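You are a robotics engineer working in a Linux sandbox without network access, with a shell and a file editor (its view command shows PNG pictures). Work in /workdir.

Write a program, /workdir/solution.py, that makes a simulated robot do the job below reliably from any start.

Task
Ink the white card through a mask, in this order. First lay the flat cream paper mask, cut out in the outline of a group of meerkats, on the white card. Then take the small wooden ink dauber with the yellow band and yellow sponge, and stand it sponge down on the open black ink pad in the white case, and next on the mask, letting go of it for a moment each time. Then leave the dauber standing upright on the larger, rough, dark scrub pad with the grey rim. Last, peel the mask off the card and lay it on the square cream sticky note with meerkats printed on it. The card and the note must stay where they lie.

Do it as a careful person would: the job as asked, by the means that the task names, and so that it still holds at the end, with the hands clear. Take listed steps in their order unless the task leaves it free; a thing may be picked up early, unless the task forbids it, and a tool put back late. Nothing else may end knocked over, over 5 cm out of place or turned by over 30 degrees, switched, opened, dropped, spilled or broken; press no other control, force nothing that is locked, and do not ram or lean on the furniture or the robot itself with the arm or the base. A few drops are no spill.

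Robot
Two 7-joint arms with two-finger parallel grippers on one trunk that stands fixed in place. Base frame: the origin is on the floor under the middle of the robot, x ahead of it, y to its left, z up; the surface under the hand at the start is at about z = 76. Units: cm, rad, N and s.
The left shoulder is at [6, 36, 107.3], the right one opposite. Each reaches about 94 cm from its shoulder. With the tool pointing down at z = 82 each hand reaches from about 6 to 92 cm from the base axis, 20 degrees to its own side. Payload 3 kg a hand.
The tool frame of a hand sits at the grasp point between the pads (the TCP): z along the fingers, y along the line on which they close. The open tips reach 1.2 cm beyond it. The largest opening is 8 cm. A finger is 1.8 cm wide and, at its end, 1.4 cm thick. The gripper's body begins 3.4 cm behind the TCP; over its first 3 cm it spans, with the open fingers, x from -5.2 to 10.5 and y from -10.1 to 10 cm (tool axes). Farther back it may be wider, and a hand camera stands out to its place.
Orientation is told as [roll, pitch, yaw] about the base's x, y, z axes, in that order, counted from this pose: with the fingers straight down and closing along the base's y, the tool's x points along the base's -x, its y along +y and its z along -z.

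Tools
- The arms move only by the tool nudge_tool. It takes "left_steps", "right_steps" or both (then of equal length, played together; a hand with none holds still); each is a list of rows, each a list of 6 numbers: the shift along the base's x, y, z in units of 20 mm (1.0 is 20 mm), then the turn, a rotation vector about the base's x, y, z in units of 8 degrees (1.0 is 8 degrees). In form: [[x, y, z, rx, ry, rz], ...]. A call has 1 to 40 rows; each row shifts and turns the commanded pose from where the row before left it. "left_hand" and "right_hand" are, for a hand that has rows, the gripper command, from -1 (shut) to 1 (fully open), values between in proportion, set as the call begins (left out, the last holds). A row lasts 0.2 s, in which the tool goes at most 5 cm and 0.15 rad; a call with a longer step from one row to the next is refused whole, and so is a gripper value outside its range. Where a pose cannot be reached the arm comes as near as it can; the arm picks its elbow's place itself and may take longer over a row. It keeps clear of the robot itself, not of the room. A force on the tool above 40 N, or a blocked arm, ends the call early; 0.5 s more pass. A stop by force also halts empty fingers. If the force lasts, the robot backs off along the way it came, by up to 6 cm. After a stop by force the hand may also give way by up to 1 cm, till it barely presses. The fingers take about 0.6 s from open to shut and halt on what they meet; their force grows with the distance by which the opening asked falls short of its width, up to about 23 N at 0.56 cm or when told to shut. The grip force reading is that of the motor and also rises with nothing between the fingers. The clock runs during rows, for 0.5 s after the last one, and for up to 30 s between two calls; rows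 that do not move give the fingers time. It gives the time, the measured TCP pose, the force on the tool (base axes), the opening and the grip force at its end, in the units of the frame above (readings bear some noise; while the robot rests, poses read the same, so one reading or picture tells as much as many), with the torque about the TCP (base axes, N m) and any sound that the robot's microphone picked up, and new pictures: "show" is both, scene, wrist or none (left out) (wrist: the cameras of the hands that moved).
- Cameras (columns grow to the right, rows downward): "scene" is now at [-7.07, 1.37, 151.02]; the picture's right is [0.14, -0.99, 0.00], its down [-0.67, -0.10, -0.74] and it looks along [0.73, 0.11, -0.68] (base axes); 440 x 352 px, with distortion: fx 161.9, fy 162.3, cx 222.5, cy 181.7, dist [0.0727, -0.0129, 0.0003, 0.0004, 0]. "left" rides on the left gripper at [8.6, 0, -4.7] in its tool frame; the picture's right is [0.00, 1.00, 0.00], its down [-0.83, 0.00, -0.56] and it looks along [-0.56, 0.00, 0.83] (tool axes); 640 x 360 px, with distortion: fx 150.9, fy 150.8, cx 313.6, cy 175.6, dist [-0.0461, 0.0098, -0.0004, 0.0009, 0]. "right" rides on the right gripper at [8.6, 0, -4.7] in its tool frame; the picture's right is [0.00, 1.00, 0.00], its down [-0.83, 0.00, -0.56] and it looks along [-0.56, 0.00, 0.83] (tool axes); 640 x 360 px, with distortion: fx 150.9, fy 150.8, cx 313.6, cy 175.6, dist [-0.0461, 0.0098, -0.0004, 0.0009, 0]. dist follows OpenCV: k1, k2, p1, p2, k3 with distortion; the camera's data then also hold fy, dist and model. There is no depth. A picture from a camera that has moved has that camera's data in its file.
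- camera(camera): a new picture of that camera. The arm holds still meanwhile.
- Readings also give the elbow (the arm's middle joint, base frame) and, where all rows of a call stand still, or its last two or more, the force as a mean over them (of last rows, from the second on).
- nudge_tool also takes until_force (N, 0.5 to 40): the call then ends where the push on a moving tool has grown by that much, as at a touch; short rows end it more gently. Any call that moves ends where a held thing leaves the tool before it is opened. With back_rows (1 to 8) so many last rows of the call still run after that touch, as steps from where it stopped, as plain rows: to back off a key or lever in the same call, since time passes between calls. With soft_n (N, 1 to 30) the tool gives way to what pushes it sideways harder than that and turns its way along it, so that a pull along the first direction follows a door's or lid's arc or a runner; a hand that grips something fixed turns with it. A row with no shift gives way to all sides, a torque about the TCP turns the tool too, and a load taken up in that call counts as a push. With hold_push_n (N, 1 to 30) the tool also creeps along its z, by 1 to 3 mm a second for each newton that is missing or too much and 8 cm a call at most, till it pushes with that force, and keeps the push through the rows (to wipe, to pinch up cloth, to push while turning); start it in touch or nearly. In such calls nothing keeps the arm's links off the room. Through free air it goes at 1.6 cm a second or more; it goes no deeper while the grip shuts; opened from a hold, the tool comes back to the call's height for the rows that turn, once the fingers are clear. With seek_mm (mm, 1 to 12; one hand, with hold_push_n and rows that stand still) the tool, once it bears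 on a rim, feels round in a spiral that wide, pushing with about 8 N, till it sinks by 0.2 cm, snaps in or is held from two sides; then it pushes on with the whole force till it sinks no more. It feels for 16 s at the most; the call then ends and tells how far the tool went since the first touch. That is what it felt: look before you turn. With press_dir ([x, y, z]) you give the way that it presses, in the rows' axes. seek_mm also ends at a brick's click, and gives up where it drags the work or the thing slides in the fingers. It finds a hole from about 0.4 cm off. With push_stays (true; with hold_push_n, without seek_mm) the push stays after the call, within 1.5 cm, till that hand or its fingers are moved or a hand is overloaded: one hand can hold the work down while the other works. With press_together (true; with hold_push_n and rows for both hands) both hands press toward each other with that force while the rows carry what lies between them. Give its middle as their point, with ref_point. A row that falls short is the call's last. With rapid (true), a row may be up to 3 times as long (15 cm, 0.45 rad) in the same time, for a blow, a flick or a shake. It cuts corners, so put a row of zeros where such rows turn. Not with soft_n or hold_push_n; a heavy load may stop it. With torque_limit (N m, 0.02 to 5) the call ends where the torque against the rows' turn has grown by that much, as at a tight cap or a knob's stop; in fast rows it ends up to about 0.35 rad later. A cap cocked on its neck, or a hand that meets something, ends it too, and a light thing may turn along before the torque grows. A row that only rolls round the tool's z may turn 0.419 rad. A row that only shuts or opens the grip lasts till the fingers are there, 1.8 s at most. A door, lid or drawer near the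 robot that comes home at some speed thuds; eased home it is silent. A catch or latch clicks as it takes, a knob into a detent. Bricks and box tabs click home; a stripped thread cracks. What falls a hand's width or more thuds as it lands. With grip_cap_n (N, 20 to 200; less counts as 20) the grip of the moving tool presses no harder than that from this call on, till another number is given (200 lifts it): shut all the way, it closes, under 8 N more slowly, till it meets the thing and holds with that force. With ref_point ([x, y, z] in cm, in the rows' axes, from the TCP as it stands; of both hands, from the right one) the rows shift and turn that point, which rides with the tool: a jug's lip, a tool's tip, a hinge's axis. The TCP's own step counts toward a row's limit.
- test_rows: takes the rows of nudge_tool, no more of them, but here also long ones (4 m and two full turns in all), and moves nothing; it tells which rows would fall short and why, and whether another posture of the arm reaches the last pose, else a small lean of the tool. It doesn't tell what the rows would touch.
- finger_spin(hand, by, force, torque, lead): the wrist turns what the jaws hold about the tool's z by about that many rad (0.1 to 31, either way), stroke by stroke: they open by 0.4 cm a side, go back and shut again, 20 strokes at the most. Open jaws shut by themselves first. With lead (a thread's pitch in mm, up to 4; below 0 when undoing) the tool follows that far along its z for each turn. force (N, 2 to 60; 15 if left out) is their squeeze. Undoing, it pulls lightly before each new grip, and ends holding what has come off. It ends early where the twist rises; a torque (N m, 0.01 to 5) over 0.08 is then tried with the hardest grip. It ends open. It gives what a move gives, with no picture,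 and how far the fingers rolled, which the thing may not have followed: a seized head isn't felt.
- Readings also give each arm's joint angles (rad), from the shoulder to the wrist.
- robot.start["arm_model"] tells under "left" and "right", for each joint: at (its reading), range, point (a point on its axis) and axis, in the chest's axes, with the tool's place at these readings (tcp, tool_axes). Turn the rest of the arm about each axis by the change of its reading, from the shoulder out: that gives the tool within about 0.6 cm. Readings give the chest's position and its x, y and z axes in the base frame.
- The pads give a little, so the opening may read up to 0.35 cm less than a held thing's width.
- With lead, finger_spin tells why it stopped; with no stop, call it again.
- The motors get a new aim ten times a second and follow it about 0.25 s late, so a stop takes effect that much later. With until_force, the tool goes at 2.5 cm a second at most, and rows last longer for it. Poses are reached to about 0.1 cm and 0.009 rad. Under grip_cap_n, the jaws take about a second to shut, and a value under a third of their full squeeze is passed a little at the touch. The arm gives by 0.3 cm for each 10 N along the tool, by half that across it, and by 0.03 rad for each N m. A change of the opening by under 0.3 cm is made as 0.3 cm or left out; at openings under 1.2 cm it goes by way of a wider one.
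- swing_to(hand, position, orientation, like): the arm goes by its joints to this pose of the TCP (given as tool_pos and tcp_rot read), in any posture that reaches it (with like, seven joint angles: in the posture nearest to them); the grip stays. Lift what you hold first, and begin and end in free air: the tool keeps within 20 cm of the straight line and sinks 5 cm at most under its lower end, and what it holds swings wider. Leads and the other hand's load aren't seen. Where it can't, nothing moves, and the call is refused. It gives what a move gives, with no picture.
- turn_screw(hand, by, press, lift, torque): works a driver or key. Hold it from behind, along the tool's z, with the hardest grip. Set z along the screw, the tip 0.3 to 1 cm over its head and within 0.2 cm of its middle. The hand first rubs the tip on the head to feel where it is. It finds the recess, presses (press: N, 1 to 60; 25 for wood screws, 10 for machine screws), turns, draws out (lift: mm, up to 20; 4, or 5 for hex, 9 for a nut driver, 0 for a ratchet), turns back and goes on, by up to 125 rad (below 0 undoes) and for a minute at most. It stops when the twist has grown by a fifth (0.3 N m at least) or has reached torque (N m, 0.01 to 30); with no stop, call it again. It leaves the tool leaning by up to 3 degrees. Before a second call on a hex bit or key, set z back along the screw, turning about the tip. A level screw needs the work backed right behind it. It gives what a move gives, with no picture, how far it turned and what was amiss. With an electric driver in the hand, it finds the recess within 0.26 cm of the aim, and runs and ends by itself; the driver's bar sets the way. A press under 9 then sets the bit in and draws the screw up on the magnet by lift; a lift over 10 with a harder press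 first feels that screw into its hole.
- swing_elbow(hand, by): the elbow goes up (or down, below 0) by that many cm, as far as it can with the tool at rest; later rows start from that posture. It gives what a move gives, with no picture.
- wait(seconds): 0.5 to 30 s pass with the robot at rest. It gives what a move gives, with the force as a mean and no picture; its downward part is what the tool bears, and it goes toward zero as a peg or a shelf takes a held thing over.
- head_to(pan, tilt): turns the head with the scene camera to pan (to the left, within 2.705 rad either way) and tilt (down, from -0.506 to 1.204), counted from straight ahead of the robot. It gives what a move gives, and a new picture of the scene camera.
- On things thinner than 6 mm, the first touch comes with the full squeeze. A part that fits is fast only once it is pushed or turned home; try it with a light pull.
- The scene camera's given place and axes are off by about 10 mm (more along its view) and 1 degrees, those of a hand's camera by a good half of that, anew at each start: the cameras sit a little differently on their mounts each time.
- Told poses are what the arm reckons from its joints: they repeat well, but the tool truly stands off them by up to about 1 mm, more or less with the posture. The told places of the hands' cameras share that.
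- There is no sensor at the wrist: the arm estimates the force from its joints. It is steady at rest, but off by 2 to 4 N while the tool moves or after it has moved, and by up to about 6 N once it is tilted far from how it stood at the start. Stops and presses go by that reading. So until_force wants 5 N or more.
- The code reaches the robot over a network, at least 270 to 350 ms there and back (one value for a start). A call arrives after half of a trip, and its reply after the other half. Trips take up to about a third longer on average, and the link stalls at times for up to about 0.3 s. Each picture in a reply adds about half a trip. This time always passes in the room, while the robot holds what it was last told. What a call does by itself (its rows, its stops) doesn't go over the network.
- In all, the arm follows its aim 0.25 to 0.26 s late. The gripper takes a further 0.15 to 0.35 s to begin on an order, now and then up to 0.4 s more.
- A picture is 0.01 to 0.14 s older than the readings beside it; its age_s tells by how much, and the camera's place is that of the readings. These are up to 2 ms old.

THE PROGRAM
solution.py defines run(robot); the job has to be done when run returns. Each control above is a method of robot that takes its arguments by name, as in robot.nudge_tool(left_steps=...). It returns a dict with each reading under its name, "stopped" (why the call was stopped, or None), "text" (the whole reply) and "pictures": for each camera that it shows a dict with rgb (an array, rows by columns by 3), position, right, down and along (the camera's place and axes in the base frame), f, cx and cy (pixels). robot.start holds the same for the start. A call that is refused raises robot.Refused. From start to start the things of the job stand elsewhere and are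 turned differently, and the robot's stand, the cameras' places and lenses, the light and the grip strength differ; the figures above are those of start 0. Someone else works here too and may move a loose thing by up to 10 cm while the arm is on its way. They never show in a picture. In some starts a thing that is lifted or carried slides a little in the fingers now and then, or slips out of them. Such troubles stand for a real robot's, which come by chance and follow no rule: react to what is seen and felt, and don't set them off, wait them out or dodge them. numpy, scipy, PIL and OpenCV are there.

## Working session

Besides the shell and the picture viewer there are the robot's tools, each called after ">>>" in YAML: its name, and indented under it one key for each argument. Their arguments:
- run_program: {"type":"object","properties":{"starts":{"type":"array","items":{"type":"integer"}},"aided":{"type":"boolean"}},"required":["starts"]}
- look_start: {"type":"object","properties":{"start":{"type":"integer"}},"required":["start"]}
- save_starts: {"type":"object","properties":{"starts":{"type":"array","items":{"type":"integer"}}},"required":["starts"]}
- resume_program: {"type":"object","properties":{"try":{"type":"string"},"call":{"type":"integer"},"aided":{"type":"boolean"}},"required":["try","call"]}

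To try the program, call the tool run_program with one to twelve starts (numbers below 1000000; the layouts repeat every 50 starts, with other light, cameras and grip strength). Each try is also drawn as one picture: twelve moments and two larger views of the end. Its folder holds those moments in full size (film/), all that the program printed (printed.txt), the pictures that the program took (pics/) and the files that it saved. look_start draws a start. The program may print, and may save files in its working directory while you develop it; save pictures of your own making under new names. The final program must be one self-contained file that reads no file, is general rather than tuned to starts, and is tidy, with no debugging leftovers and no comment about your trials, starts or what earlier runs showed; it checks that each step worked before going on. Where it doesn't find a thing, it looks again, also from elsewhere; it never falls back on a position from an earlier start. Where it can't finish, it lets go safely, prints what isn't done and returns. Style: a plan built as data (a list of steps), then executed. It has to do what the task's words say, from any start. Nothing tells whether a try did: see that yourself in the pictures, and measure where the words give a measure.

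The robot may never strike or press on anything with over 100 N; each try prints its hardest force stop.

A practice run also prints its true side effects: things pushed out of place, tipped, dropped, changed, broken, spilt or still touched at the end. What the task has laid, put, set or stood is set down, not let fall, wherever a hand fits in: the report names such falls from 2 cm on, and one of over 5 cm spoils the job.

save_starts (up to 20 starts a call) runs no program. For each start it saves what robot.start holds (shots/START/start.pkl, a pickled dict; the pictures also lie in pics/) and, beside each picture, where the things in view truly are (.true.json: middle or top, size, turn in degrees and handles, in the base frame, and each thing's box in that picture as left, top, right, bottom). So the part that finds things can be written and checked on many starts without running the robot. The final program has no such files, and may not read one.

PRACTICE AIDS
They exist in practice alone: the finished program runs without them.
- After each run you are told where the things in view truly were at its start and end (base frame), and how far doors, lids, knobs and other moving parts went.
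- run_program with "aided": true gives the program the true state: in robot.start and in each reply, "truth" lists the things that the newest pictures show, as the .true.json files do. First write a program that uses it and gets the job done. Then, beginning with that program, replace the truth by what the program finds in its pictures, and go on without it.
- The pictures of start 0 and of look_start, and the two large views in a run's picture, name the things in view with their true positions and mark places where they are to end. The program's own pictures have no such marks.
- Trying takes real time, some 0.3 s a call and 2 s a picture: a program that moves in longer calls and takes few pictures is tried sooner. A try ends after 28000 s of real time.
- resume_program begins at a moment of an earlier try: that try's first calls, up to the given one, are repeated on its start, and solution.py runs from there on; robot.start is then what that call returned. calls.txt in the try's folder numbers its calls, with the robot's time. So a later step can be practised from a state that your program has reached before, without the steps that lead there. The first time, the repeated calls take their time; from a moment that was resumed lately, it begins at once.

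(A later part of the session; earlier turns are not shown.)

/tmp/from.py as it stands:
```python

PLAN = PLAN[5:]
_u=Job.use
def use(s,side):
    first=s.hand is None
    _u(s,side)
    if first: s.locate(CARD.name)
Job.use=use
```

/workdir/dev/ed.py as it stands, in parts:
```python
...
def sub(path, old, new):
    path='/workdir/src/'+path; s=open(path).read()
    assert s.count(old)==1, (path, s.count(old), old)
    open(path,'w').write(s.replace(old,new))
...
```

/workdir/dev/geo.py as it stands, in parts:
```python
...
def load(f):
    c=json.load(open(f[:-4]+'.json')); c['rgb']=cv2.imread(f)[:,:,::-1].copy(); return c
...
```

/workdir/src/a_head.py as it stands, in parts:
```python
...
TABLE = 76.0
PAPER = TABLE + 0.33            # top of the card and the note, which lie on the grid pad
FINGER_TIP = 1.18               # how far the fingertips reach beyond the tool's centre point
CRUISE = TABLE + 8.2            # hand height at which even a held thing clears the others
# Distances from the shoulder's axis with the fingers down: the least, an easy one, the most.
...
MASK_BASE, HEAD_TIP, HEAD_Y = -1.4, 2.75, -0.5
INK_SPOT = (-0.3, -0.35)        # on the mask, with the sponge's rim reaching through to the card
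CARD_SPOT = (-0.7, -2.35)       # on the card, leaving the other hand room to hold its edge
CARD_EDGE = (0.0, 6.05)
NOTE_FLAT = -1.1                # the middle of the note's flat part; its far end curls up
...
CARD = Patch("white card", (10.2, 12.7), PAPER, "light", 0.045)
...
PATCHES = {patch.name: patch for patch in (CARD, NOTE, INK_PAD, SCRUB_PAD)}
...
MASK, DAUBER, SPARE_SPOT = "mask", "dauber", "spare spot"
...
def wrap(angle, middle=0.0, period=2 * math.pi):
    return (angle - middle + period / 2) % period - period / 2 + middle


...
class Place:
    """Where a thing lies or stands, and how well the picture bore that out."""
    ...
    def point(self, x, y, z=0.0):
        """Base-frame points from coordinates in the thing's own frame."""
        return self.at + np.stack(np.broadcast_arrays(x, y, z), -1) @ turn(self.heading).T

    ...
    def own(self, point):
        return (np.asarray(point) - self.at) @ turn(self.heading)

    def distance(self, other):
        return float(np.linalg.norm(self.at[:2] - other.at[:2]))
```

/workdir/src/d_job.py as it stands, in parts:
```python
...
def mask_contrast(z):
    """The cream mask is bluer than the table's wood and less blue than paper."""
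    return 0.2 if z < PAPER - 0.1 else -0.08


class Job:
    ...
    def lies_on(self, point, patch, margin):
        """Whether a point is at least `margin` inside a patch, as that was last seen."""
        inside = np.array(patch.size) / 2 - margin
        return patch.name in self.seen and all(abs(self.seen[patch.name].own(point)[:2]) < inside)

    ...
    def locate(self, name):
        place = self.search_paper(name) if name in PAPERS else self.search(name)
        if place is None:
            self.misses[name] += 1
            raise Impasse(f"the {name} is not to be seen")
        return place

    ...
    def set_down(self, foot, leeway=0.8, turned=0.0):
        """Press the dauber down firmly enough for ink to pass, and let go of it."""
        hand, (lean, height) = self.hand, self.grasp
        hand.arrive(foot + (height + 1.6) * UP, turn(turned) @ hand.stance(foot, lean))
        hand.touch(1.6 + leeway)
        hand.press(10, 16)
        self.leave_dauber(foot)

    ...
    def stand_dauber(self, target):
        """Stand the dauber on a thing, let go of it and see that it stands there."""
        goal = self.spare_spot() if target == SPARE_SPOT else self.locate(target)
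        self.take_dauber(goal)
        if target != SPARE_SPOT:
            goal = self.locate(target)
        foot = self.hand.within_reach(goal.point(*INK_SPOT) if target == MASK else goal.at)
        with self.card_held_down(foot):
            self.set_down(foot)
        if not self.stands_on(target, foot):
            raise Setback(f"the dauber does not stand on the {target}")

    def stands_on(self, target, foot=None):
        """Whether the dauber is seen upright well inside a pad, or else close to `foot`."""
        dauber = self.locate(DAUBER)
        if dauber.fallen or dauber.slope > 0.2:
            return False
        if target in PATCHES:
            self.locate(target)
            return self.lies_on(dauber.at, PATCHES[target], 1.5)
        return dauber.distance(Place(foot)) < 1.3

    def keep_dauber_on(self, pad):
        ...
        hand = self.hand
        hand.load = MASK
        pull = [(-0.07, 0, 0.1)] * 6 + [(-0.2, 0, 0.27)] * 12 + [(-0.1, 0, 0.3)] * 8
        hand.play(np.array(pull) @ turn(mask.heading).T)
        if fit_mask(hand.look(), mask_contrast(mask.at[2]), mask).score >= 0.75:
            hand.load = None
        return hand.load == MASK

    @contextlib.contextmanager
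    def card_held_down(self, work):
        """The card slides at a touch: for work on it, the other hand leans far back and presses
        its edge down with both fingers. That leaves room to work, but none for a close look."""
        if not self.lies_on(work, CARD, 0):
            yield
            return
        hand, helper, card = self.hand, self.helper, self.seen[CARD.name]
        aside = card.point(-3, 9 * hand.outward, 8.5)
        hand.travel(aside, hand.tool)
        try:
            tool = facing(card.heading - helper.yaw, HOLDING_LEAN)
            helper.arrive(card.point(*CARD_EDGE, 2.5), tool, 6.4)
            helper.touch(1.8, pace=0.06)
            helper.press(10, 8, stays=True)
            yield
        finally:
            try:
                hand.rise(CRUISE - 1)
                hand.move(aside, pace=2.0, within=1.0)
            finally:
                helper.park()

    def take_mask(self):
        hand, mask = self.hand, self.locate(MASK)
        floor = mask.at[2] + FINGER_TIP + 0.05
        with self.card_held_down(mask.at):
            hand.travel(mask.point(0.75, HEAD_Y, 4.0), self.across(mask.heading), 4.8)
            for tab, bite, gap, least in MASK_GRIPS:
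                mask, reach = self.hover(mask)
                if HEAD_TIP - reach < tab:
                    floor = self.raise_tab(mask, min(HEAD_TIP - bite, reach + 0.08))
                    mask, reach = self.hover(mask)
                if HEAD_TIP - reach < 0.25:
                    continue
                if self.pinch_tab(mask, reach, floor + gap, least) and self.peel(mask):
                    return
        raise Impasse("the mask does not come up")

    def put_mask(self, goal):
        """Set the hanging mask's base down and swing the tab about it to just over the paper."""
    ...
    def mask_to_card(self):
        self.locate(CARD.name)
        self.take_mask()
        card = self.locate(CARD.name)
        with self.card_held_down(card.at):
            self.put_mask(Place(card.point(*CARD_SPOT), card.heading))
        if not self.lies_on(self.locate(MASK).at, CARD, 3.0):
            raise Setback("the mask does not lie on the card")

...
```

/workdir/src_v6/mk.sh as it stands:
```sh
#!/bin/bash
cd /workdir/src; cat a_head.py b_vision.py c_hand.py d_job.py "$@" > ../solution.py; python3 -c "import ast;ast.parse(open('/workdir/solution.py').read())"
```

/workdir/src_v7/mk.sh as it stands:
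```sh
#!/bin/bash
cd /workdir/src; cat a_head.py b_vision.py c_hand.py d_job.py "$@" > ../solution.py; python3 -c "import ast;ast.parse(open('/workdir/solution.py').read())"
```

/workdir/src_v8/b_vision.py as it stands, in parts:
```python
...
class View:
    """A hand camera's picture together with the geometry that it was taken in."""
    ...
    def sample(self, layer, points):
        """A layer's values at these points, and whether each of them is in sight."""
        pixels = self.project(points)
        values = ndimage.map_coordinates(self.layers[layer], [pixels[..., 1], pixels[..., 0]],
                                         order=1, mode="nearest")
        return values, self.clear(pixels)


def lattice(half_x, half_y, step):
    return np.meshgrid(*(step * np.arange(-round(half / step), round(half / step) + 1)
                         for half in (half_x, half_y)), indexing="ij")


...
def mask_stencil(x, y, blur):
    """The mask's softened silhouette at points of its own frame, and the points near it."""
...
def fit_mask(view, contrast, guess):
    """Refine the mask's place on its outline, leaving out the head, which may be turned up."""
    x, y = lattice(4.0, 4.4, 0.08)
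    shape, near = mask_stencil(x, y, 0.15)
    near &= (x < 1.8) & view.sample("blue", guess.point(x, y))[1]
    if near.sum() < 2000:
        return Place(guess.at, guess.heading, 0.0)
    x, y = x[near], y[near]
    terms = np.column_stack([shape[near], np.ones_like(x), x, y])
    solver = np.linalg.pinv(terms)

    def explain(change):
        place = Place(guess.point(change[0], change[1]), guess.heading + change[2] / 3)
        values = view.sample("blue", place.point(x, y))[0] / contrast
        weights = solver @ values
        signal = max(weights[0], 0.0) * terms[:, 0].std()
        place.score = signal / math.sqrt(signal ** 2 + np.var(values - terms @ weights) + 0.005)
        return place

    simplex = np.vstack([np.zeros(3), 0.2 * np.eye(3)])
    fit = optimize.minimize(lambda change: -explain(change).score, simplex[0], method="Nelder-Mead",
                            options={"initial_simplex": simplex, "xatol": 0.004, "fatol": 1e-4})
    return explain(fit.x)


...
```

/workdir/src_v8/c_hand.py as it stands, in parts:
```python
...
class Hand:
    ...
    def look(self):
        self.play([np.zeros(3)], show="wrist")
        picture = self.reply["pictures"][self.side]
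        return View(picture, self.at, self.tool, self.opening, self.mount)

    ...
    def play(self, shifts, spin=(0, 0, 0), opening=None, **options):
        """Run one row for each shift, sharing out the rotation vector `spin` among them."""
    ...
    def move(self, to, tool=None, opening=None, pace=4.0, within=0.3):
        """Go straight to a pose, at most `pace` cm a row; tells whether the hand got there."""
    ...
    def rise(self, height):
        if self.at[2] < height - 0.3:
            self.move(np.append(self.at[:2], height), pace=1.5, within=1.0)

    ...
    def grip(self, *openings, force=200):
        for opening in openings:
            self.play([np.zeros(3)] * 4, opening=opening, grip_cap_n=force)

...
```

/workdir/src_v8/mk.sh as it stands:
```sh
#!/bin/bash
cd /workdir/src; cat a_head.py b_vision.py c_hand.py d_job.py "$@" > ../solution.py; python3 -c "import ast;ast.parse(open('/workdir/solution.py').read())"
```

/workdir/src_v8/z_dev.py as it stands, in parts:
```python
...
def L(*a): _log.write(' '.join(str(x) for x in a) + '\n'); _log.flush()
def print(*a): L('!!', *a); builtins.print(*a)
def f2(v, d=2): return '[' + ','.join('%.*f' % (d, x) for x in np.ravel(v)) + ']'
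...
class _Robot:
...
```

```bash
cd /workdir; grep -l -i -E 'smooth_|flatten|def smooth|iron|stroke' runs/*/solution.py src_v*/*.py dev/*.py 2>/dev/null | head; grep -h -o -E 'def [a-z_]+' runs/*/solution.py | sort | uniq -c | sort -k1,1n | awk '{printf "%s(%s) ", $3,$1}' | cut -c1-2500; grep -n -E '^==|took|tab|pinch|hover' runs/097_start120/log.txt | cut -c1-200
```

```text
runs/042_start14/solution.py
runs/042_start17/solution.py
runs/042_start2/solution.py
runs/042_start33/solution.py
runs/043_start17/solution.py
runs/043_start2/solution.py
runs/044_start17/solution.py
runs/045_start2/solution.py
runs/046_start2/solution.py
runs/047_start2/solution.py
_pre(1) check(1) mv(1) roll(1) shot(1) st(1) stroke(1) _lay(2) _m(2) _peel(2) _set_down(2) _st(2) card(2) n(2) _cycle(4) _drop(4) _go(4) _pin(4) _rim(4) put(4) series(4) tp(4) _card(6) _mask(6) sw(6) _run(9) s(9) holding(10) smooth_tab(10) withdraw(11) keep(12) dip(14) upright(14) path(16) tilted(16) clasp(20) leave_dauber(22) may_lean(22) drag(23) aim_at(29) feel_toward(29) obstruction(29) take_standing_dauber(29) rel(30) step(30) tcp_from_pin(30) cam(34) pos(34) rot(34) rows(34) rpy(34) say(34) sync(34) tr(34) pinch_tab(41) keep_dauber_on(55) stands_on(55) pinch(67) along(69) reversed(69) go(72) press(87) ink_mask(90) search(90) search_paper(90) command(108) untwist(108) arrive(121) back_lean(121) bearing(121) hold(121) is_at(121) look_from(121) set_down(121) stance(121) _(124) __getattr__(124) _look(124) _wrap(124) call(124) f(124) card_held_down(129) free_dauber(129) straddle(129) take_fallen_dauber(129) facing(130) release(130) under(130) yaw_of(130) across(140) calibrate(140) ground(140) guesses(140) hover(140) in_the_way(140) inspect(140) let_go(140) lies_on(140) make_room(140) mask_contrast(140) mask_to_card(140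) mask_to_note(140) peel(140) put_mask(140) raise_tab(140) spare_spot(140) spot(140) stand_dauber(140) take_dauber(140) take_mask(140) use(141) at(144) best_at(144) clear(144) distance(144) draw_dauber(144) edge_along(144) explain(144) find_dauber(144) find_mask(144) find_mount(144) find_patch(144) fit_mask(144) grip(144) head_reach(144) lattice(144) locate(144) look(144) mask_stencil(144) match_dauber(144) misfit(144) move(144) opening(144) own(144) pad_marks(144) park(144) play(144) point(144) project(144) rise(144) sample(144) score_of(144) set_mount(144) tool(144) touch(144) travel(144) turn(144) unproject(144) within_reach(144) wrap(144) yellow_spots(144) print(156) note(158) g(160) shading(212) carry_out(264) run(337) __init__(745) 
1:== 0 make room round the mask
55:== 42 lay the mask on the card
74:#57 hover [46.31,-4.98,76.00] -0.2 s0.97 reach 2.84 T[46.4,-5.0,76.0][45.0,-1.6,76.0,45.0,-8.4,76.0,48.9,-6.2,76.0,49.1,-5.1,76.0]76.0
79:#61 tab 2.63 77.27
82:#63 hover [46.31,-5.00,76.00] -0.2 s0.97 reach 2.28 T[46.4,-5.0,76.0][45.0,-1.6,76.0,45.0,-8.4,76.0,48.6,-6.2,76.3,48.6,-5.1,76.3]76.4
90:#70 pinch True w0.08
93:#72 took [44.88,-5.43,83.63] w0.08 T[43.9,-5.0,80.7][42.7,-1.7,79.8,42.9,-8.4,79.8,44.9,-6.2,82.5,44.9,-5.1,82.5]82.5
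124:== 98 stand the dauber on the ink pad
161:== 126 stand the dauber on the mask
220:== 174 leave the dauber on the scrub pad
268:== 211 lay the mask on the sticky note
301:#238 hover [60.23,-2.01,76.33] -0.2 s0.95 reach 2.08 T[60.3,-2.1,76.4][58.9,1.3,76.4,58.9,-5.5,76.4,62.2,-3.3,76.9,62.2,-2.2,77.0]77.0
309:#245 pinch True w0.13
315:#250 took [57.66,-8.43,84.76] w0.13 T[56.9,-8.1,81.9][55.7,-4.8,81.0,56.0,-11.5,81.1,57.8,-9.2,83.8,57.8,-8.1,83.9]83.9
334:== 265 see that the dauber still stands
```

```bash
cd /workdir; for r in 042_start14 047_start2; do awk '/def smooth_tab/,/^$/' runs/$r/solution.py; done; for d in runs/04[2-7]_*; do echo $d; grep -h -E 'smooth|^    T' $d/log.txt | tail -2 | cut -c1-170; done
```

```text
    def smooth_tab(self, mask):
        """Stroke the tab flat with the near finger and press it down."""
        hand = self.hand
        hand.move(mask.point(HEAD_TIP + hand.opening / 2, HEAD_Y, FINGER_TIP + 0.4),
                  self.across(mask.heading, -0.02), pace=0.3)
        hand.touch(1.0)

    def smooth_tab(self, mask):
        """Stroke the tab flat with the near finger and press it down."""
        hand = self.hand
        hand.move(mask.point(HEAD_TIP + hand.opening / 2, HEAD_Y, FINGER_TIP + 0.4),
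                  self.across(mask.heading, -0.02), pace=0.3)
        hand.touch(1.0)

runs/042_start14
    T[55.4,9.3,76.4][54.0,12.7,76.4,54.1,5.9,76.4,57.1,8.2,77.0,57.1,9.3,77.0]77.0 T[56.2,10.6,76.3][51.3,17.1,76.3,51.0,4.4,7 T[51.1,36.6,79.9] tilt 0 blot -1.00
    T[54.6,-4.4,76.6][52.8,-1.3,76.3,54.0,-7.9,76.3,55.9,-5.2,77.6,55.8,-4.2,77.5]77.6 T[56.3,10.5,76.3][51.4,16.9,76.3,51.2,4.2,7 T[51.1,36.6,79.9] tilt 0 blot 0.26
runs/042_start17
    T[41.4,5.0,76.0][40.0,8.4,76.0,40.0,1.6,76.0,43.9,3.8,76.0,44.1,4.9,76.0]76.0 T[55.9,10.6,76.3][50.8,16.9,76.3,50.8,4.2,7 T[29.0,-28.8,78.5] tilt 0 blot -1.00
    T[43.8,4.9,76.2][42.7,8.3,76.0,42.5,1.6,76.0,44.6,3.7,77.3,44.7,4.8,77.2]77.3 T[55.9,10.6,76.3][50.8,16.9,76.3,50.8,4.2,7 T[29.0,-28.8,78.5] tilt 0 blot -1.00
runs/042_start2
    T[70.8,-0.7,76.4][69.5,2.7,76.4,69.5,-4.1,76.4,72.5,-2.0,76.9,72.5,-0.9,76.9]76.9 T[71.0,0.5,76.3][65.9,6.8,76.3,66.0,-5.9,76 T[44.5,29.2,79.9] tilt 0 blot -1.00
    T[68.5,-14.5,76.4][67.0,-11.1,76.3,67.3,-17.9,76.3,70.4,-15.6,77.1,70.2,-14.5,77.0]77.1 T[71.0,0.5,76.3][66.0,6.9,76.3,65.9,-5.8,76 T[44.5,29.2,79.9] tilt 0 blot 0.42
runs/042_start33
    T[60.3,-10.8,76.4][58.9,-7.3,76.4,58.9,-14.1,76.4,62.1,-11.9,77.1,62.1,-10.8,77.0]77.1 T[61.2,-9.4,76.3][56.0,-3.2,76.3,56.2,-15.9 T[29.9,23.6,79.9] tilt 0 blot -1.00
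    T[58.4,-24.3,76.4][56.9,-20.9,76.3,57.2,-27.7,76.3,60.5,-25.3,77.2,60.4,-24.2,77.2]77.2 T[61.2,-9.4,76.3][56.1,-3.2,76.3,56.3,-15.9 T[29.9,23.6,79.9] tilt 0 blot 0.47
runs/043_start17
    T[41.4,5.0,76.0][40.0,8.4,76.0,40.0,1.6,76.0,43.9,3.8,76.0,44.1,4.9,76.0]76.0 T[55.9,10.6,76.3][50.8,16.9,76.3,50.8,4.2,7 T[29.0,-28.8,78.5] tilt 0 blot -1.00
    T[55.3,9.3,76.4][54.0,12.8,76.4,53.9,6.0,76.4,57.2,8.1,76.9,57.2,9.2,77.0]77.0 T[56.2,10.6,76.3][51.2,17.0,76.3,51.1,4.3,7 T[29.0,-28.8,78.5] tilt 0 blot -1.00
runs/043_start2
    T[56.4,-5.0,76.0][55.0,-1.6,76.0,55.0,-8.4,76.0,58.9,-6.2,76.0,59.1,-5.1,76.0]76.0 T[70.9,0.6,76.3][65.8,6.9,76.3,65.8,-5.8,76 T[50.0,-21.9,78.5] tilt 0 blot -1.00
    T[70.5,-0.7,76.4][69.3,2.8,76.4,69.0,-4.0,76.4,72.1,-2.0,76.8,72.2,-0.9,76.9]76.9 T[71.1,0.6,76.3][66.0,6.9,76.3,66.1,-5.8,76 T[50.0,-21.9,78.5] tilt 0 blot -1.00
runs/044_start17
runs/045_start2
runs/046_start2
runs/047_start2grep: runs/044_start17/log.txt: No such file or directory
grep: runs/045_start2/log.txt: No such file or directory
grep: runs/046_start2/log.txt: No such file or directory
grep: runs/047_start2/log.txt: No such file or directory
```

```bash
cd /workdir; cat dev/from.sh; sed -n '301,333p' runs/097_start120/log.txt | cut -c1-150; sed -n '121,123p' runs/097_start120/log.txt | cut -c1-150; grep calib runs/097_start120/log.txt
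```

```text
#!/bin/bash
# from.sh k : build a dev program that begins at plan step k
cd /workdir/src; printf "\nPLAN = PLAN[$1:]\n$2\n" > /tmp/from.py; ./mk.sh z_dev.py /tmp/from.py
#238 hover [60.23,-2.01,76.33] -0.2 s0.95 reach 2.08 T[60.3,-2.1,76.4][58.9,1.3,76.4,58.9,-5.5,76.4,62.2,-3.3,76.9,62.2,-2.2,77.0]77.0
  .239 t469 r3 [62.22,-2.52,78.75] [0.002,0.002,1.564] F[-0,0,1] w1.34 g0 q[0.6,0.7,-0.1,1.8,0.1,0.6,-1.1] e[29,-21,125]  
  .240 t470 r4 [62.21,-2.53,78.75] [0.002,0.002,1.564] F[-0,0,1] w1.34 g0 q[0.6,0.7,-0.1,1.8,0.1,0.6,-1.1] e[29,-21,125]  
  .241 t472 r4 [62.21,-2.46,77.75] [0.002,0.002,1.564] F[-1,1,1] w1.34 g0 q[0.6,0.8,-0.1,1.8,0.1,0.6,-1.1] e[29,-21,125]  
  .242 t474 r4 [62.19,-2.46,77.67] [0.002,0.002,1.573] F[0,0,0] w0.90 g0 q[0.6,0.8,-0.1,1.8,0.1,0.6,-1.1] e[29,-21,125]  
  .243 t476 r4 [62.23,-2.54,77.74] [0.002,0.002,1.573] F[0,-0,0] w0.62 g0 q[0.6,0.8,-0.1,1.8,0.1,0.6,-1.1] e[29,-21,125]  
  .244 t478 r4 [62.20,-2.53,77.75] [0.002,0.002,1.574] F[-1,-0,0] w0.13 g18 q[0.6,0.8,-0.1,1.8,0.1,0.6,-1.1] e[29,-21,125]  
  .245 t480 r4 [62.20,-2.53,77.75] [0.002,0.002,1.574] F[-1,-0,0] w0.13 g18 q[0.6,0.8,-0.1,1.8,0.1,0.6,-1.1] e[29,-21,125]  
#245 pinch True w0.13
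  .246 t486 r26 [58.60,-2.50,83.98] [0.002,0.002,1.574] F[-0,0,-1] w0.13 g17 q[0.6,0.6,-0.1,1.9,0.1,0.7,-1.0] e[25,-22,130]  
  .247 t487 r1 [58.61,-2.50,83.97] [0.002,0.002,1.574] F[-0,0,-1] w0.13 g18 q[0.6,0.6,-0.1,1.9,0.1,0.7,-1.0] e[25,-22,130]  
  .248 t489 r4 [57.66,-8.43,84.76] [0.000,0.000,1.574] F[-0,1,-1] w0.13 g18 q[0.6,0.4,-0.1,2.1,0.1,0.6,-1.1] e[24,-25,132]  
  .249 t491 l5 [61.25,6.49,83.73] [-0.009,0.827,1.529] F[2,-1,1] w6.37 g0 q[0.1,0.6,0.3,2.0,1.1,0.7,0.9] e[30,32,129]  
  .250 t494 l14 [41.92,37.98,99.99] [0.000,0.002,-0.004] F[-0,0,0] w6.37 g0 q[-0.1,-0.5,0.1,2.8,0.0,0.9,-0.1] e[-2,35,139]  
#250 took [57.66,-8.43,84.76] w0.13 T[56.9,-8.1,81.9][55.7,-4.8,81.0,56.0,-11.5,81.1,57.8,-9.2,83.8,57.8,-8.1,83.9]83.9
  .251 t496 r2 [58.93,-11.24,84.25] [0.003,-0.009,1.567] F[0,1,-1] w0.13 g18 q[0.5,0.5,-0.1,2.1,0.1,0.6,-1.2] e[25,-26,132]  
  .252 t497 r2 [58.90,-11.37,83.77] [0.000,0.002,1.566] F[0,0,1] w0.13 g18 q[0.5,0.5,-0.1,2.1,0.1,0.6,-1.2] e[25,-26,132]  
  .253 t498 r1 [58.91,-11.36,83.80] [0.000,0.002,1.566] F[0,0,1] w0.13 g18 q[0.5,0.5,-0.1,2.1,0.1,0.6,-1.2] e[25,-26,132]  
#253 spot sticky note [58.89,-14.30,76.33] 2.0 s0.60 T[58.8,-14.3,76.5]
  .254 t500 r2 [58.93,-11.36,84.20] [0.000,0.002,1.566] F[-1,0,-1] w0.13 g18 q[0.5,0.5,-0.1,2.1,0.1,0.6,-1.2] e[25,-26,132]  
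  .255 t501 r2 [58.31,-14.84,84.21] [0.000,0.002,1.609] F[1,0,0] w0.13 g18 q[0.5,0.4,-0.1,2.2,0.1,0.6,-1.3] e[24,-27,133]  
  .256 t502 r2 [58.47,-14.77,81.67] [0.000,0.002,1.608] F[0,-0,-1] w0.13 g18 q[0.5,0.5,-0.1,2.2,0.1,0.5,-1.3] e[26,-27,132]  
  .257 t504 r4 [58.30,-14.84,80.08] [0.000,0.002,1.608] F[1,0,0] w0.13 g18 q[0.5,0.5,-0.1,2.2,0.1,0.5,-1.3] e[26,-26,131]  
  .258 t507 r12 [59.83,-14.82,77.89] [0.000,0.002,1.608] F[-0,-0,0] w0.13 g18 q[0.5,0.6,-0.1,2.1,0.1,0.5,-1.3] e[28,-26,129]  
  .259 t509 r4 [59.81,-14.82,77.89] [0.000,0.002,1.608] F[-0,-0,0] w0.43 g0 q[0.5,0.6,-0.1,2.1,0.1,0.5,-1.3] e[28,-26,129]  
  .260 t511 r4 [59.81,-14.82,77.89] [0.000,0.002,1.608] F[-0,-0,0] w1.04 g0 q[0.5,0.6,-0.1,2.1,0.1,0.5,-1.3] e[28,-26,129]  
  .261 t513 r4 [59.81,-14.82,77.89] [0.000,0.002,1.608] F[-0,-0,-0] w3.02 g0 q[0.5,0.6,-0.1,2.1,0.1,0.5,-1.3] e[28,-26,129]  
  .262 t515 r5 [59.81,-14.78,84.15] [0.000,0.002,1.608] F[-0,-0,-1] w3.02 g0 q[0.5,0.4,-0.1,2.1,0.1,0.6,-1.3] e[25,-27,132]  
  .263 t516 r2 [58.94,-11.33,84.24] [0.000,0.002,1.567] F[0,-1,-0] w3.02 g0 q[0.6,0.5,-0.1,2.1,0.1,0.6,-1.2] e[25,-26,132]  
  .264 t517 r2 [58.84,-11.23,83.84] [0.000,0.002,1.567] F[1,-0,1] w3.02 g0 q[0.6,0.5,-0.1,2.1,0.1,0.6,-1.2] e[25,-26,132]  
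  .265 t518 r1 [58.84,-11.23,83.86] [0.000,0.002,1.567] F[1,-0,1] w3.02 g0 q[0.6,0.5,-0.1,2.1,0.1,0.6,-1.2] e[25,-25,132]  
#265 spot sticky note [58.89,-14.30,76.33] 1.0 s0.79 T[58.8,-14.3,76.3]
    T[58.1,-14.6,76.5][56.5,-11.3,76.3,57.0,-18.0,76.3,59.5,-15.6,77.3,59.4,-14.5,77.4]77.4 T[61.1,0.5,76.3][56.0,6.8,76.3,56.0,-5.9,76 T[38.8,15.8,79
  .98 t192 r1 [60.09,1.10,83.85] [0.000,-0.002,1.567] F[0,-0,1] w3.02 g0 q[0.7,0.6,-0.1,1.8,0.1,0.7,-1.0] e[26,-21,128]  
#98 spot mask [60.13,-2.05,76.33] -0.4 s0.95 T[60.2,-2.0,76.4][
    T[60.2,-2.0,76.4][58.8,1.4,76.4,58.8,-5.4,76.4,62.1,-3.3,76.9,62.1,-2.1,77.0]77.0 T[61.0,0.6,76.3][55.9,6.9,76.3,55.9,-5.8,76 T[44.1,-21.9,78.5] t
#8 calib [8.16,0.48,-4.76,-0.01] wood 0.10
#183 calib [9.53,-0.65,-5.23,0.01] wood 0.17
```

```bash
cd /workdir; cat > src/y_lay.py <<'EOF'

def run(robot):
    robot = _Robot(robot)
    job = Job(robot); hand = job.hand
    goal = Place(Place(np.array([58.89, -14.30, PAPER]), 0.035).point(NOTE_FLAT, 0), 0.035)
    def see(tag):
        hand.look(); c = goal.own(np.array(_truth['flat meerkat mask']['own_corners']))
        L('P', tag, 'tip', f2(goal.own(hand.at)[[0, 2]] - [0, FINGER_TIP]), 'base', f2(c[:2].mean(0)[[0, 2]]), 'head', f2(c[3][[0, 2]]), 'top %.1f' % (_truth['flat meerkat mask']['top_z'] - PAPER))
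    see('start')
    angles, lengths = np.radians(np.linspace(53, 7.5, 13)), np.linspace(3.28, 3.48, 13)
    arc = goal.point(MASK_BASE + lengths * np.cos(angles), HEAD_Y, FINGER_TIP + lengths * np.sin(angles))
    hand.move(arc[0], pace=0.4, within=0.25); see('arc0')
    for k in range(0, _END, 2):
        hand.play(np.diff(arc[k:k + 3], axis=0)); see('arc%d' % (k + 2))
    for w in (0.4, 1.0, 3.0):
        hand.grip(w); see('w%s' % w)
    hand.rise(CRUISE); see('up')
    pickle.dump(_rec, open('rec.pkl', 'wb'))
_END = 12
EOF
cd src; ./mk.sh z_dev.py y_lay.py
```

```text
(no output)
```

>>> resume_program:
  try: "097_start120"
  call: 256
  aided: true

```text
start 120: the program ran to its end; ended at 533 s after 23 calls; force stops 0; side effects: none; picture: runs/098_start120/film.png
truly, at the start (base frame, cm): flat meerkat mask middle [46.4, -5.0, 76.0], its own corners [[45.0, -1.6, 76.0], [45.0, -8.4, 76.0], [48.9, -6.2, 76.0], [49.1, -5.1, 76.0]], 100% lying open; white stamped card middle [60.9, 0.6, 76.3], its own corners [[55.8, 6.9, 76.3], [55.8, -5.8, 76.3], [66.0, -5.8, 76.3], [66.0, 6.9, 76.3]], 100% lying open; yellow ink dauber middle [37.3, -14.0, 78.5], turned -57.0 degrees; black ink pad middle [74.3, -21.2, 77.7], turned -84.0 degrees; stamp scrub pad middle [38.7, 15.6, 76.7], turned -66.0 degrees; stamped sticky note middle [58.8, -14.3, 76.5], its own corners [[55.0, -10.5, 76.3], [55.0, -18.1, 76.3], [62.6, -18.0, 76.8], [62.5, -10.4, 76.8]], 100% lying open; meerkat stamp middle [74.1, 4.4, 78.3], turned -87.0 degrees; large acrylic block middle [74.8, 3.9, 77.1], turned -86.0 degrees; blue cap middle [76.0, 38.0, 77.6], turned -90.0 degrees; blue ink cube middle [76.0, 38.0, 76.8], turned -90.0 degrees; grid paper pad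 middle [66.7, -7.1, 76.1], turned -90.0 degrees; ink pad lid middle [74.3, -21.2, 76.7], turned -84.0 degrees; red cap middle [74.0, 45.0, 77.6], turned -90.0 degrees; small acrylic block middle [92.0, 15.0, 76.8], turned -95.0 degrees; red ink cube middle [74.0, 45.0, 76.8], turned -90.0 degrees; lid of the red ink pad middle [69.7, -50.0, 77.7], turned to -0.0 degrees (shut 0.0, open 170.0)
truly, at the end (base frame, cm): flat meerkat mask middle [58.1, -14.5, 76.5], its own corners [[56.6, -11.2, 76.3], [57.0, -18.0, 76.3], [59.6, -15.6, 77.5], [59.6, -14.5, 77.5]], 100% lying open; white stamped card middle [61.1, 0.5, 76.3], its own corners [[56.0, 6.8, 76.3], [56.0, -5.9, 76.3], [66.2, -5.8, 76.3], [66.2, 6.9, 76.3]], 100% lying open; yellow ink dauber middle [38.8, 15.8, 79.9], turned -63.0 degrees; black ink pad middle [74.4, -21.2, 77.7], turned -84.0 degrees; stamp scrub pad middle [38.7, 15.6, 76.7], turned -66.0 degrees; stamped sticky note middle [58.8, -14.3, 76.5], its own corners [[55.0, -10.5, 76.3], [55.1, -18.1, 76.3], [62.6, -18.1, 76.8], [62.6, -10.5, 76.8]], 100% lying open; grid paper pad middle [66.7, -7.1, 76.1], turned -90.0 degrees; ink pad lid middle [74.4, -21.2, 76.7], turned -84.0 degrees; meerkat stamp middle [74.2, 4.4, 78.3], turned -87.0 degrees; large acrylic block middle [74.9, 3.9, 77.1], turned -86.0 degrees; star cling stamp middle [92.6, -18.5, 76.2], turned -100.0 degrees; grass cling stamp middle [92.6, -11.0, 76.2], turned -84.0 degrees; disc magnet middle [56.3, 58.6, 77.4], turned -90.0 degrees; disc magnet middle [59.0, 58.6, 77.4], turned -90.0 degrees; birthday cling stamp middle [92.5, -28.0, 76.2], turned -88.0 degrees; lid of the red ink pad middle [69.7, -50.0, 77.7], turned to -0.0 degrees (shut 0.0, open 170.0)
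truly, parts that move: lid of the red ink pad turns from 0 (shut) to 170 (open) degrees: -0 at the start, -0 to -0 on the way, -0 at the end; lid of the blue ink pad turns from 0 (shut) to 170 (open) degrees: -0 at the start, -0 to -0 on the way, -0 at the end
```

```bash
cd /workdir; grep '^P' runs/098_*/log.txt
```

```text
P start tip [0.60,4.10] base [-1.25,1.52] head [0.60,4.37] top 4.5
P arc0 tip [0.59,2.65] base [-1.20,-0.03] head [0.70,2.97] top 3.0
P arc2 tip [0.91,2.38] base [-1.10,-0.03] head [1.00,2.67] top 2.7
P arc4 tip [1.25,2.11] base [-1.05,-0.03] head [1.30,2.37] top 2.5
P arc6 tip [1.49,1.77] base [-1.00,-0.03] head [1.51,1.97] top 2.1
P arc8 tip [1.76,1.37] base [-0.95,-0.03] head [1.81,1.67] top 1.7
P arc10 tip [1.95,0.88] base [-0.95,-0.03] head [2.01,1.17] top 1.2
P arc12 tip [2.01,0.49] base [-1.00,-0.03] head [2.10,0.77] top 0.8
P w0.4 tip [2.01,0.49] base [-1.00,-0.03] head [1.90,1.07] top 1.1
P w1.0 tip [2.01,0.49] base [-1.00,-0.03] head [1.80,1.17] top 1.2
P w3.0 tip [2.01,0.49] base [-1.00,-0.03] head [1.80,1.17] top 1.2
P up tip [2.02,6.65] base [-1.00,-0.03] head [1.80,1.17] top 1.2
```

```bash
cd /workdir; cd src; ./mk.sh; cd ..; cat > dev/um.py <<'EOF'
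import sys,glob,pickle,math,re,numpy as np
ns={}; exec(open('/workdir/src/a_head.py').read()+open('/workdir/src/b_vision.py').read(),ns); globals().update(ns)
def tm(t):
    c=np.array(t['own_corners']).reshape(-1,3); d=c[0]-c[1]; p=Place(np.append(c[:2,:2].mean(0),PAPER),math.atan2(d[1],d[0])-math.pi/2); return Place(p.point(1.4,0),p.heading)
for d in sorted(sum([glob.glob(f'/workdir/runs/{r}_*') for r in sys.argv[1].split(',')],[])):
    log=open(d+'/log.txt').read().split('\n')
    m=[int(l.split()[1]) for l in log if l.startswith('==') and 'scrub' in l]
    if not m: continue
    r=[r for r in pickle.load(open(d+'/rec.pkl','rb')) if r['n']<=m[0]][-1]
    v=View(r['pic'],r['tcp'],r['tool'],r['w'],r['mount']); t=tm(r['truth']['mask'])
    out=[]
    for off in ((0.2,0.1),(2,0),(0,2.5),(-2,-2),(0,-3),(4,4)):
        f=fit_mask(v,-0.08,Place(t.point(*off),t.heading)); out.append('%.2f/%.1f'%(f.score,f.distance(t)))
    print(d.split('/')[-1],r['n'],*out,np.round(t.own(r['truth']['dauber']['centre'])[:2],1))
EOF
python3 dev/um.py 092,097
cat > /tmp/e.py <<'EOF'
exec(open('/workdir/dev/ed.py').read())
sub(b,'''    """Refine the mask's place on its outline, leaving out the head, which may be turned up."""
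    x, y = lattice(4.0, 4.4, 0.08)
    shape, near = mask_stencil(x, y, 0.15)
    near &= (x < 1.8) & view.sample("blue", guess.point(x, y))[1]
''','''    """Refine the mask's place on its outline, leaving out the head, which may be turned up, and
    whatever is hidden by a thing of quite another colour."""
    x, y = lattice(4.0, 4.4, 0.08)
    shape, near = mask_stencil(x, y, 0.15)
    colour, seen = view.sample("blue", guess.point(x, y))
    hidden = ndimage.maximum_filter(np.abs(colour - np.median(colour[near])) > 0.4, 9)
    near &= (x < 1.8) & seen & ~hidden
''')
EOF
python3 /tmp/e.py; echo; python3 dev/um.py 092,097
```

```text
092_start106 223 0.64/0.2 0.00/2.0 0.68/2.3 0.00/2.8 0.32/2.1 0.00/5.7 [-0.3 -0.2]
092_start108 204 0.94/0.2 0.00/2.0 0.00/2.5 0.00/2.8 0.94/0.2 0.13/4.8 [-3.9  2.7]
092_start113 161 0.61/0.3 0.00/2.0 0.66/2.9 0.00/2.8 0.34/1.9 0.00/5.7 [-0.2 -0.2]
092_start115 216 0.58/0.3 0.00/2.0 0.64/2.8 0.00/2.8 0.39/2.1 0.07/5.9 [-0.7 -0.7]
092_start116 185 0.56/0.4 0.00/2.0 0.64/3.3 0.00/2.8 0.39/1.8 0.00/5.7 [-0.2 -0.1]
092_start117 168 0.93/0.1 0.93/0.1 0.93/0.1 0.00/2.8 0.48/1.4 0.00/5.7 [-4.7  5. ]
092_start118 154 0.56/1.6 0.00/2.0 0.63/3.6 0.00/2.8 0.41/1.6 0.04/5.6 [-0.3 -0.1]
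092_start84 175 0.61/0.3 0.00/2.0 0.64/3.0 0.00/2.8 0.35/2.0 0.00/5.7 [-0.1 -0.3]
097_start106 175 0.67/0.4 0.00/2.0 0.68/1.9 0.00/2.8 0.25/2.6 0.16/6.1 [-0.1 -0.6]
097_start108 193 0.68/0.1 0.00/2.0 0.69/2.2 0.00/2.8 0.28/2.4 0.15/6.0 [-0.3 -0.4]
097_start115 174 0.58/1.7 0.00/2.0 0.64/3.8 0.00/2.8 0.45/1.4 0.03/5.9 [-0.3 -0.2]
097_start117 172 0.52/0.7 0.00/2.0 0.63/3.7 0.00/2.8 0.41/1.3 0.07/5.8 [-0.2  0.1]
097_start119 171 0.59/0.4 0.00/2.0 0.67/2.9 0.00/2.8 0.35/1.7 0.00/5.7 [-0.3  0. ]
097_start120 174 0.64/0.4 0.00/2.0 0.67/1.9 0.00/2.8 0.26/2.7 0.00/5.7 [-0.1 -0.7]

092_start106 223 0.78/0.2 0.59/0.2 0.61/1.8 0.38/2.7 0.78/0.2 0.00/5.7 [-0.3 -0.2]
092_start108 204 0.94/0.2 0.00/2.0 0.95/0.2 0.00/2.8 0.94/0.2 0.13/4.8 [-3.9  2.7]
092_start113 161 0.85/0.2 0.60/0.5 0.48/2.7 0.34/2.8 0.37/2.7 0.00/5.7 [-0.2 -0.2]
092_start115 216 0.79/0.2 0.58/0.9 0.48/2.2 0.44/2.5 0.34/2.7 0.07/5.9 [-0.7 -0.7]
092_start116 185 0.85/0.2 0.61/0.5 0.54/2.9 0.31/2.6 0.38/2.7 0.00/5.7 [-0.2 -0.1]
092_start117 168 0.93/0.1 0.93/0.1 0.45/2.1 0.00/2.8 0.48/1.4 0.00/5.7 [-4.7  5. ]
092_start118 154 0.89/0.1 0.62/0.5 0.57/2.9 0.38/2.7 0.41/2.8 0.04/5.6 [-0.3 -0.1]
092_start84 175 0.80/0.3 0.59/0.6 0.49/2.8 0.35/2.7 0.42/2.7 0.00/5.7 [-0.1 -0.3]
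097_start106 175 0.79/0.2 0.60/0.7 0.75/1.4 0.33/2.9 0.37/2.7 0.16/6.1 [-0.1 -0.6]
097_start108 193 0.81/0.1 0.61/0.6 0.55/1.6 0.39/2.7 0.31/2.7 0.15/6.0 [-0.3 -0.4]
097_start115 174 0.79/0.2 0.63/0.4 0.66/4.2 0.39/2.8 0.38/2.7 0.03/5.9 [-0.3 -0.2]
097_start117 172 0.91/0.1 0.61/0.4 0.43/2.8 0.37/2.8 0.39/2.7 0.07/5.8 [-0.2  0.1]
097_start119 171 0.88/0.1 0.60/0.3 0.44/2.6 0.39/2.8 0.35/2.8 0.00/5.7 [-0.3  0. ]
097_start120 174 0.70/0.2 0.59/0.7 0.74/1.4 0.36/2.7 0.39/2.7 0.05/6.0 [-0.1 -0.7]
```

```bash
cd /workdir; cp src/b_vision.py /tmp/b0.py; sed -i 's/(0.2,0.1),(2,0)/(0.1,0.05),(2,0)/' dev/um.py; for v in "0.3 9" "0.3 13" "0.22 9" "0.22 13"; do set -- $v; sed "s/> 0.4, 9)/> $1, $2)/" /tmp/b0.py > src/b_vision.py; echo "== $v"; python3 dev/um.py 092,097,091,089,088 2>&1 | awk '{split($3,a,"/"); printf "%s ", $3; for(i=4;i<=8;i++){split($i,b,"/"); if (b[2]>1.3 && b[1]>m) m=b[1]}} END{print " worst false", m}'; done; cp /tmp/b0.py src/b_vision.py; python3 dev/rr.py 097_start120 174 2 160,60,480,300
```

```text
== 0.3 9
recent line   2]  worst false 
== 0.3 13
recent line   2]  worst false 
== 0.22 9
recent line   2]  worst false 
== 0.22 13
recent line   2]  worst false 
```

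View /workdir/pics/m.png

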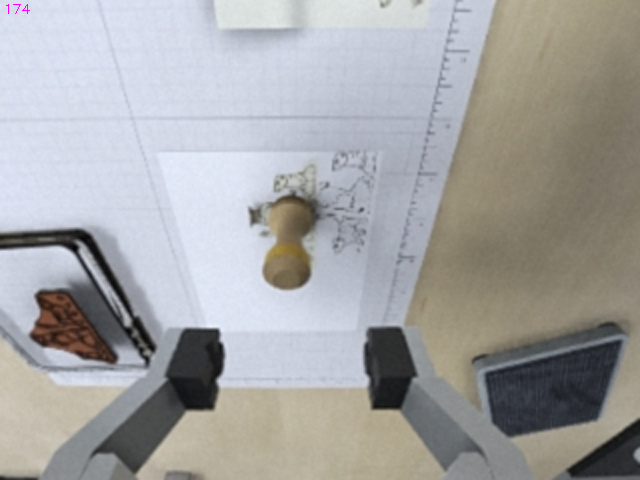

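```bash
cd /workdir; for v in "0.4 9" "0.3 9" "0.3 13" "0.22 9" "0.22 13"; do set -- $v; sed "s/> 0.4, 9)/> $1, $2)/" /tmp/b0.py > src/b_vision.py; echo "== $v"; python3 dev/um.py 092,097 2>&1 | awk '{split($3,a,"/"); printf "%s ", $3; for(i=4;i<=8;i++){split($i,b,"/"); if (b[2]>1.3 && b[1]>m) m=b[1]}} END{print " worst false", m}'; done; cp /tmp/b0.py src/b_vision.py
```

```text
== 0.4 9
0.81/0.1 0.94/0.2 0.87/0.1 0.83/0.1 0.88/0.1 0.93/0.1 0.90/0.1 0.86/0.2 0.84/0.2 0.83/0.1 0.83/0.2 0.92/0.1 0.90/0.0 0.73/0.1  worst false 0.75
== 0.3 9
0.89/0.2 0.94/0.2 0.92/0.0 0.95/0.0 0.91/0.1 0.93/0.1 0.92/0.1 0.91/0.1 0.90/0.1 0.88/0.1 0.94/0.0 0.92/0.1 0.93/0.0 0.94/0.0  worst false 0.74
== 0.3 13
0.90/0.2 0.94/0.2 0.92/0.0 0.95/0.0 0.91/0.1 0.93/0.1 0.92/0.1 0.91/0.1 0.90/0.1 0.88/0.2 0.95/0.0 0.92/0.1 0.93/0.1 0.94/0.1  worst false 0.51
== 0.22 9
0.89/0.2 0.94/0.2 0.92/0.0 0.95/0.0 0.92/0.1 0.94/0.1 0.92/0.1 0.91/0.1 0.93/0.1 0.95/0.1 0.95/0.0 0.92/0.1 0.93/0.0 0.94/0.0  worst false 0.49
== 0.22 13
0.89/0.2 0.94/0.2 0.93/0.1 0.00/0.1 0.00/0.1 0.94/0.1 0.93/0.1 0.00/0.1 0.00/0.1 0.00/0.1 0.95/0.0 0.92/0.1 0.93/0.1 0.00/0.1  worst false 0.53
```

```bash
cd /workdir; cat > /tmp/e.py <<'EOF'
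exec(open('/workdir/dev/ed.py').read())
sub(b,'''np.abs(colour - np.median(colour[near])) > 0.4, 9)''','''np.abs((colour - np.median(colour[near])) / contrast) > 3.4, 9)''')
sub(b,'near.sum() < 2000','near.sum() < 1500')
sub(d,'''        with self.card_held_down(foot):
            self.set_down(foot)
        if not self.stands_on(target, foot):
''','''        with self.card_held_down(goal):
            self.set_down(foot, turned=goal.heading if target == MASK else 0.0)
        if not self.stands_on(target):
''')
sub(d,'''    def stands_on(self, target, foot=None):
        """Whether the dauber is seen upright well inside a pad, or else close to `foot`."""
''','''    def stands_on(self, target):
        """Whether the dauber is seen upright, and well within the mask or pad that it is put on."""
''')
sub(d,'''        if target in PATCHES:
            self.locate(target)
            return self.lies_on(dauber.at, PATCHES[target], 1.5)
        return dauber.distance(Place(foot)) < 1.3
''','''        if target == MASK:
            mask = fit_mask(self.view, mask_contrast(PAPER), self.seen[MASK])
            return mask.score > 0.65 and math.dist(mask.own(dauber.at)[:2], INK_SPOT) < 1.1
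        if target in PATCHES:
            self.locate(target)
            return self.lies_on(dauber.at, PATCHES[target], 1.5)
        return True
''')
sub(d,'''    @contextlib.contextmanager
    def card_held_down(self, work):
''','''    def room_to_hold(self, mask):
        """Whether the hands keep clear of each other with one at the card's edge, one at a mask."""
        card = self.seen[CARD.name]
        askew = abs(wrap(mask.heading - card.heading))
        return CARD_EDGE[1] - card.own(mask.at)[1] - HAND_HALF_WIDTH * askew > 7.4

    @contextlib.contextmanager
    def card_held_down(self, work):
''')
sub(d,'if not self.lies_on(work, CARD, 0):','if not (self.lies_on(work.at, CARD, 0) and self.room_to_hold(work)):')
sub(d,'with self.card_held_down(mask.at):','with self.card_held_down(mask):')
sub(d,'''        with self.card_held_down(card.at):
            self.put_mask(Place(card.point(*CARD_SPOT), card.heading))
''','''        goal = Place(card.point(*CARD_SPOT), card.heading)
        with self.card_held_down(goal):
            self.put_mask(goal)
''')
sub(a,'''CRUISE = TABLE''','''HAND_HALF_WIDTH = 10.0
CRUISE = TABLE''')
EOF
python3 /tmp/e.py; awk 'length>100{print FILENAME": "FNR}' src/[a-d]*.py; python3 dev/um.py 092,097 | awk '{printf "%s ", $3}'; echo
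cat > dev/fm.py <<'EOF'
import sys,glob,pickle,math,re,numpy as np
def load(p):
    ns={}; exec(open(p+'/a_head.py').read()+open(p+'/b_vision.py').read(),ns); return ns
N,O=load('/workdir/src'),load('/workdir/src_v8')
rows=[]
for d in sorted(glob.glob('/workdir/runs/0[6-9][0-9]_*')):
    try: log=open(d+'/log.txt').read(); R={r['n']:r for r in pickle.load(open(d+'/rec.pkl','rb'))}
    except Exception: continue
    for n,x,y,z,h in re.findall(r'#(\d+) (?:hover|spot mask) \[([-\d.]+),([-\d.]+),([-\d.]+)\] ([-\d.]+)',log):
        r=R.get(int(n))
        if r is None: continue
        o=[]
        for ns in (O,N):
            v=ns['View'](r['pic'],r['tcp'],r['tool'],r['w'],r['mount'])
            o.append(ns['fit_mask'](v,0.2 if float(z)<76.2 else -0.08,ns['Place'](np.array([float(x)+.1,float(y),float(z)]),math.radians(float(h)))))
        rows.append((o[0].score,o[1].score,o[0].distance(o[1])))
        if o[1].score<o[0].score-0.03 or rows[-1][2]>0.1: print(d[-12:],n,np.round(rows[-1],2))
rows=np.array(rows); print(len(rows),np.percentile(rows,[0,5,50,100],axis=0).round(2))
EOF
timeout 550 python3 dev/fm.py | tail -20
```

```text
0.89/0.2 0.94/0.2 0.92/0.0 0.95/0.0 0.91/0.1 0.93/0.1 0.92/0.1 0.91/0.1 0.90/0.1 0.94/0.1 0.95/0.0 0.92/0.1 0.93/0.0 0.94/0.0 
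756 [[0.8  0.8  0.  ]
 [0.89 0.9  0.  ]
 [0.95 0.95 0.  ]
 [0.97 0.97 0.08]]
```

```bash
cd /workdir; ls runs | tail -2; grep -n -E 'room_to_hold|stands_on\(' src/d_job.py; cd src; ./mk.sh z_dev.py; grep -c y_lay ../solution.py; tail -4 ../solution.py
```

```text
097_start120
098_start120
285:        if not self.stands_on(target):
288:    def stands_on(self, target):
302:        if not self.stands_on(pad):
362:    def room_to_hold(self, mask):
372:        if not (self.lies_on(work.at, CARD, 0) and self.room_to_hold(work)):
0
_run = run
def run(robot):
    try: _run(_Robot(robot))
    finally: pickle.dump(_rec, open('rec.pkl', 'wb'))
```

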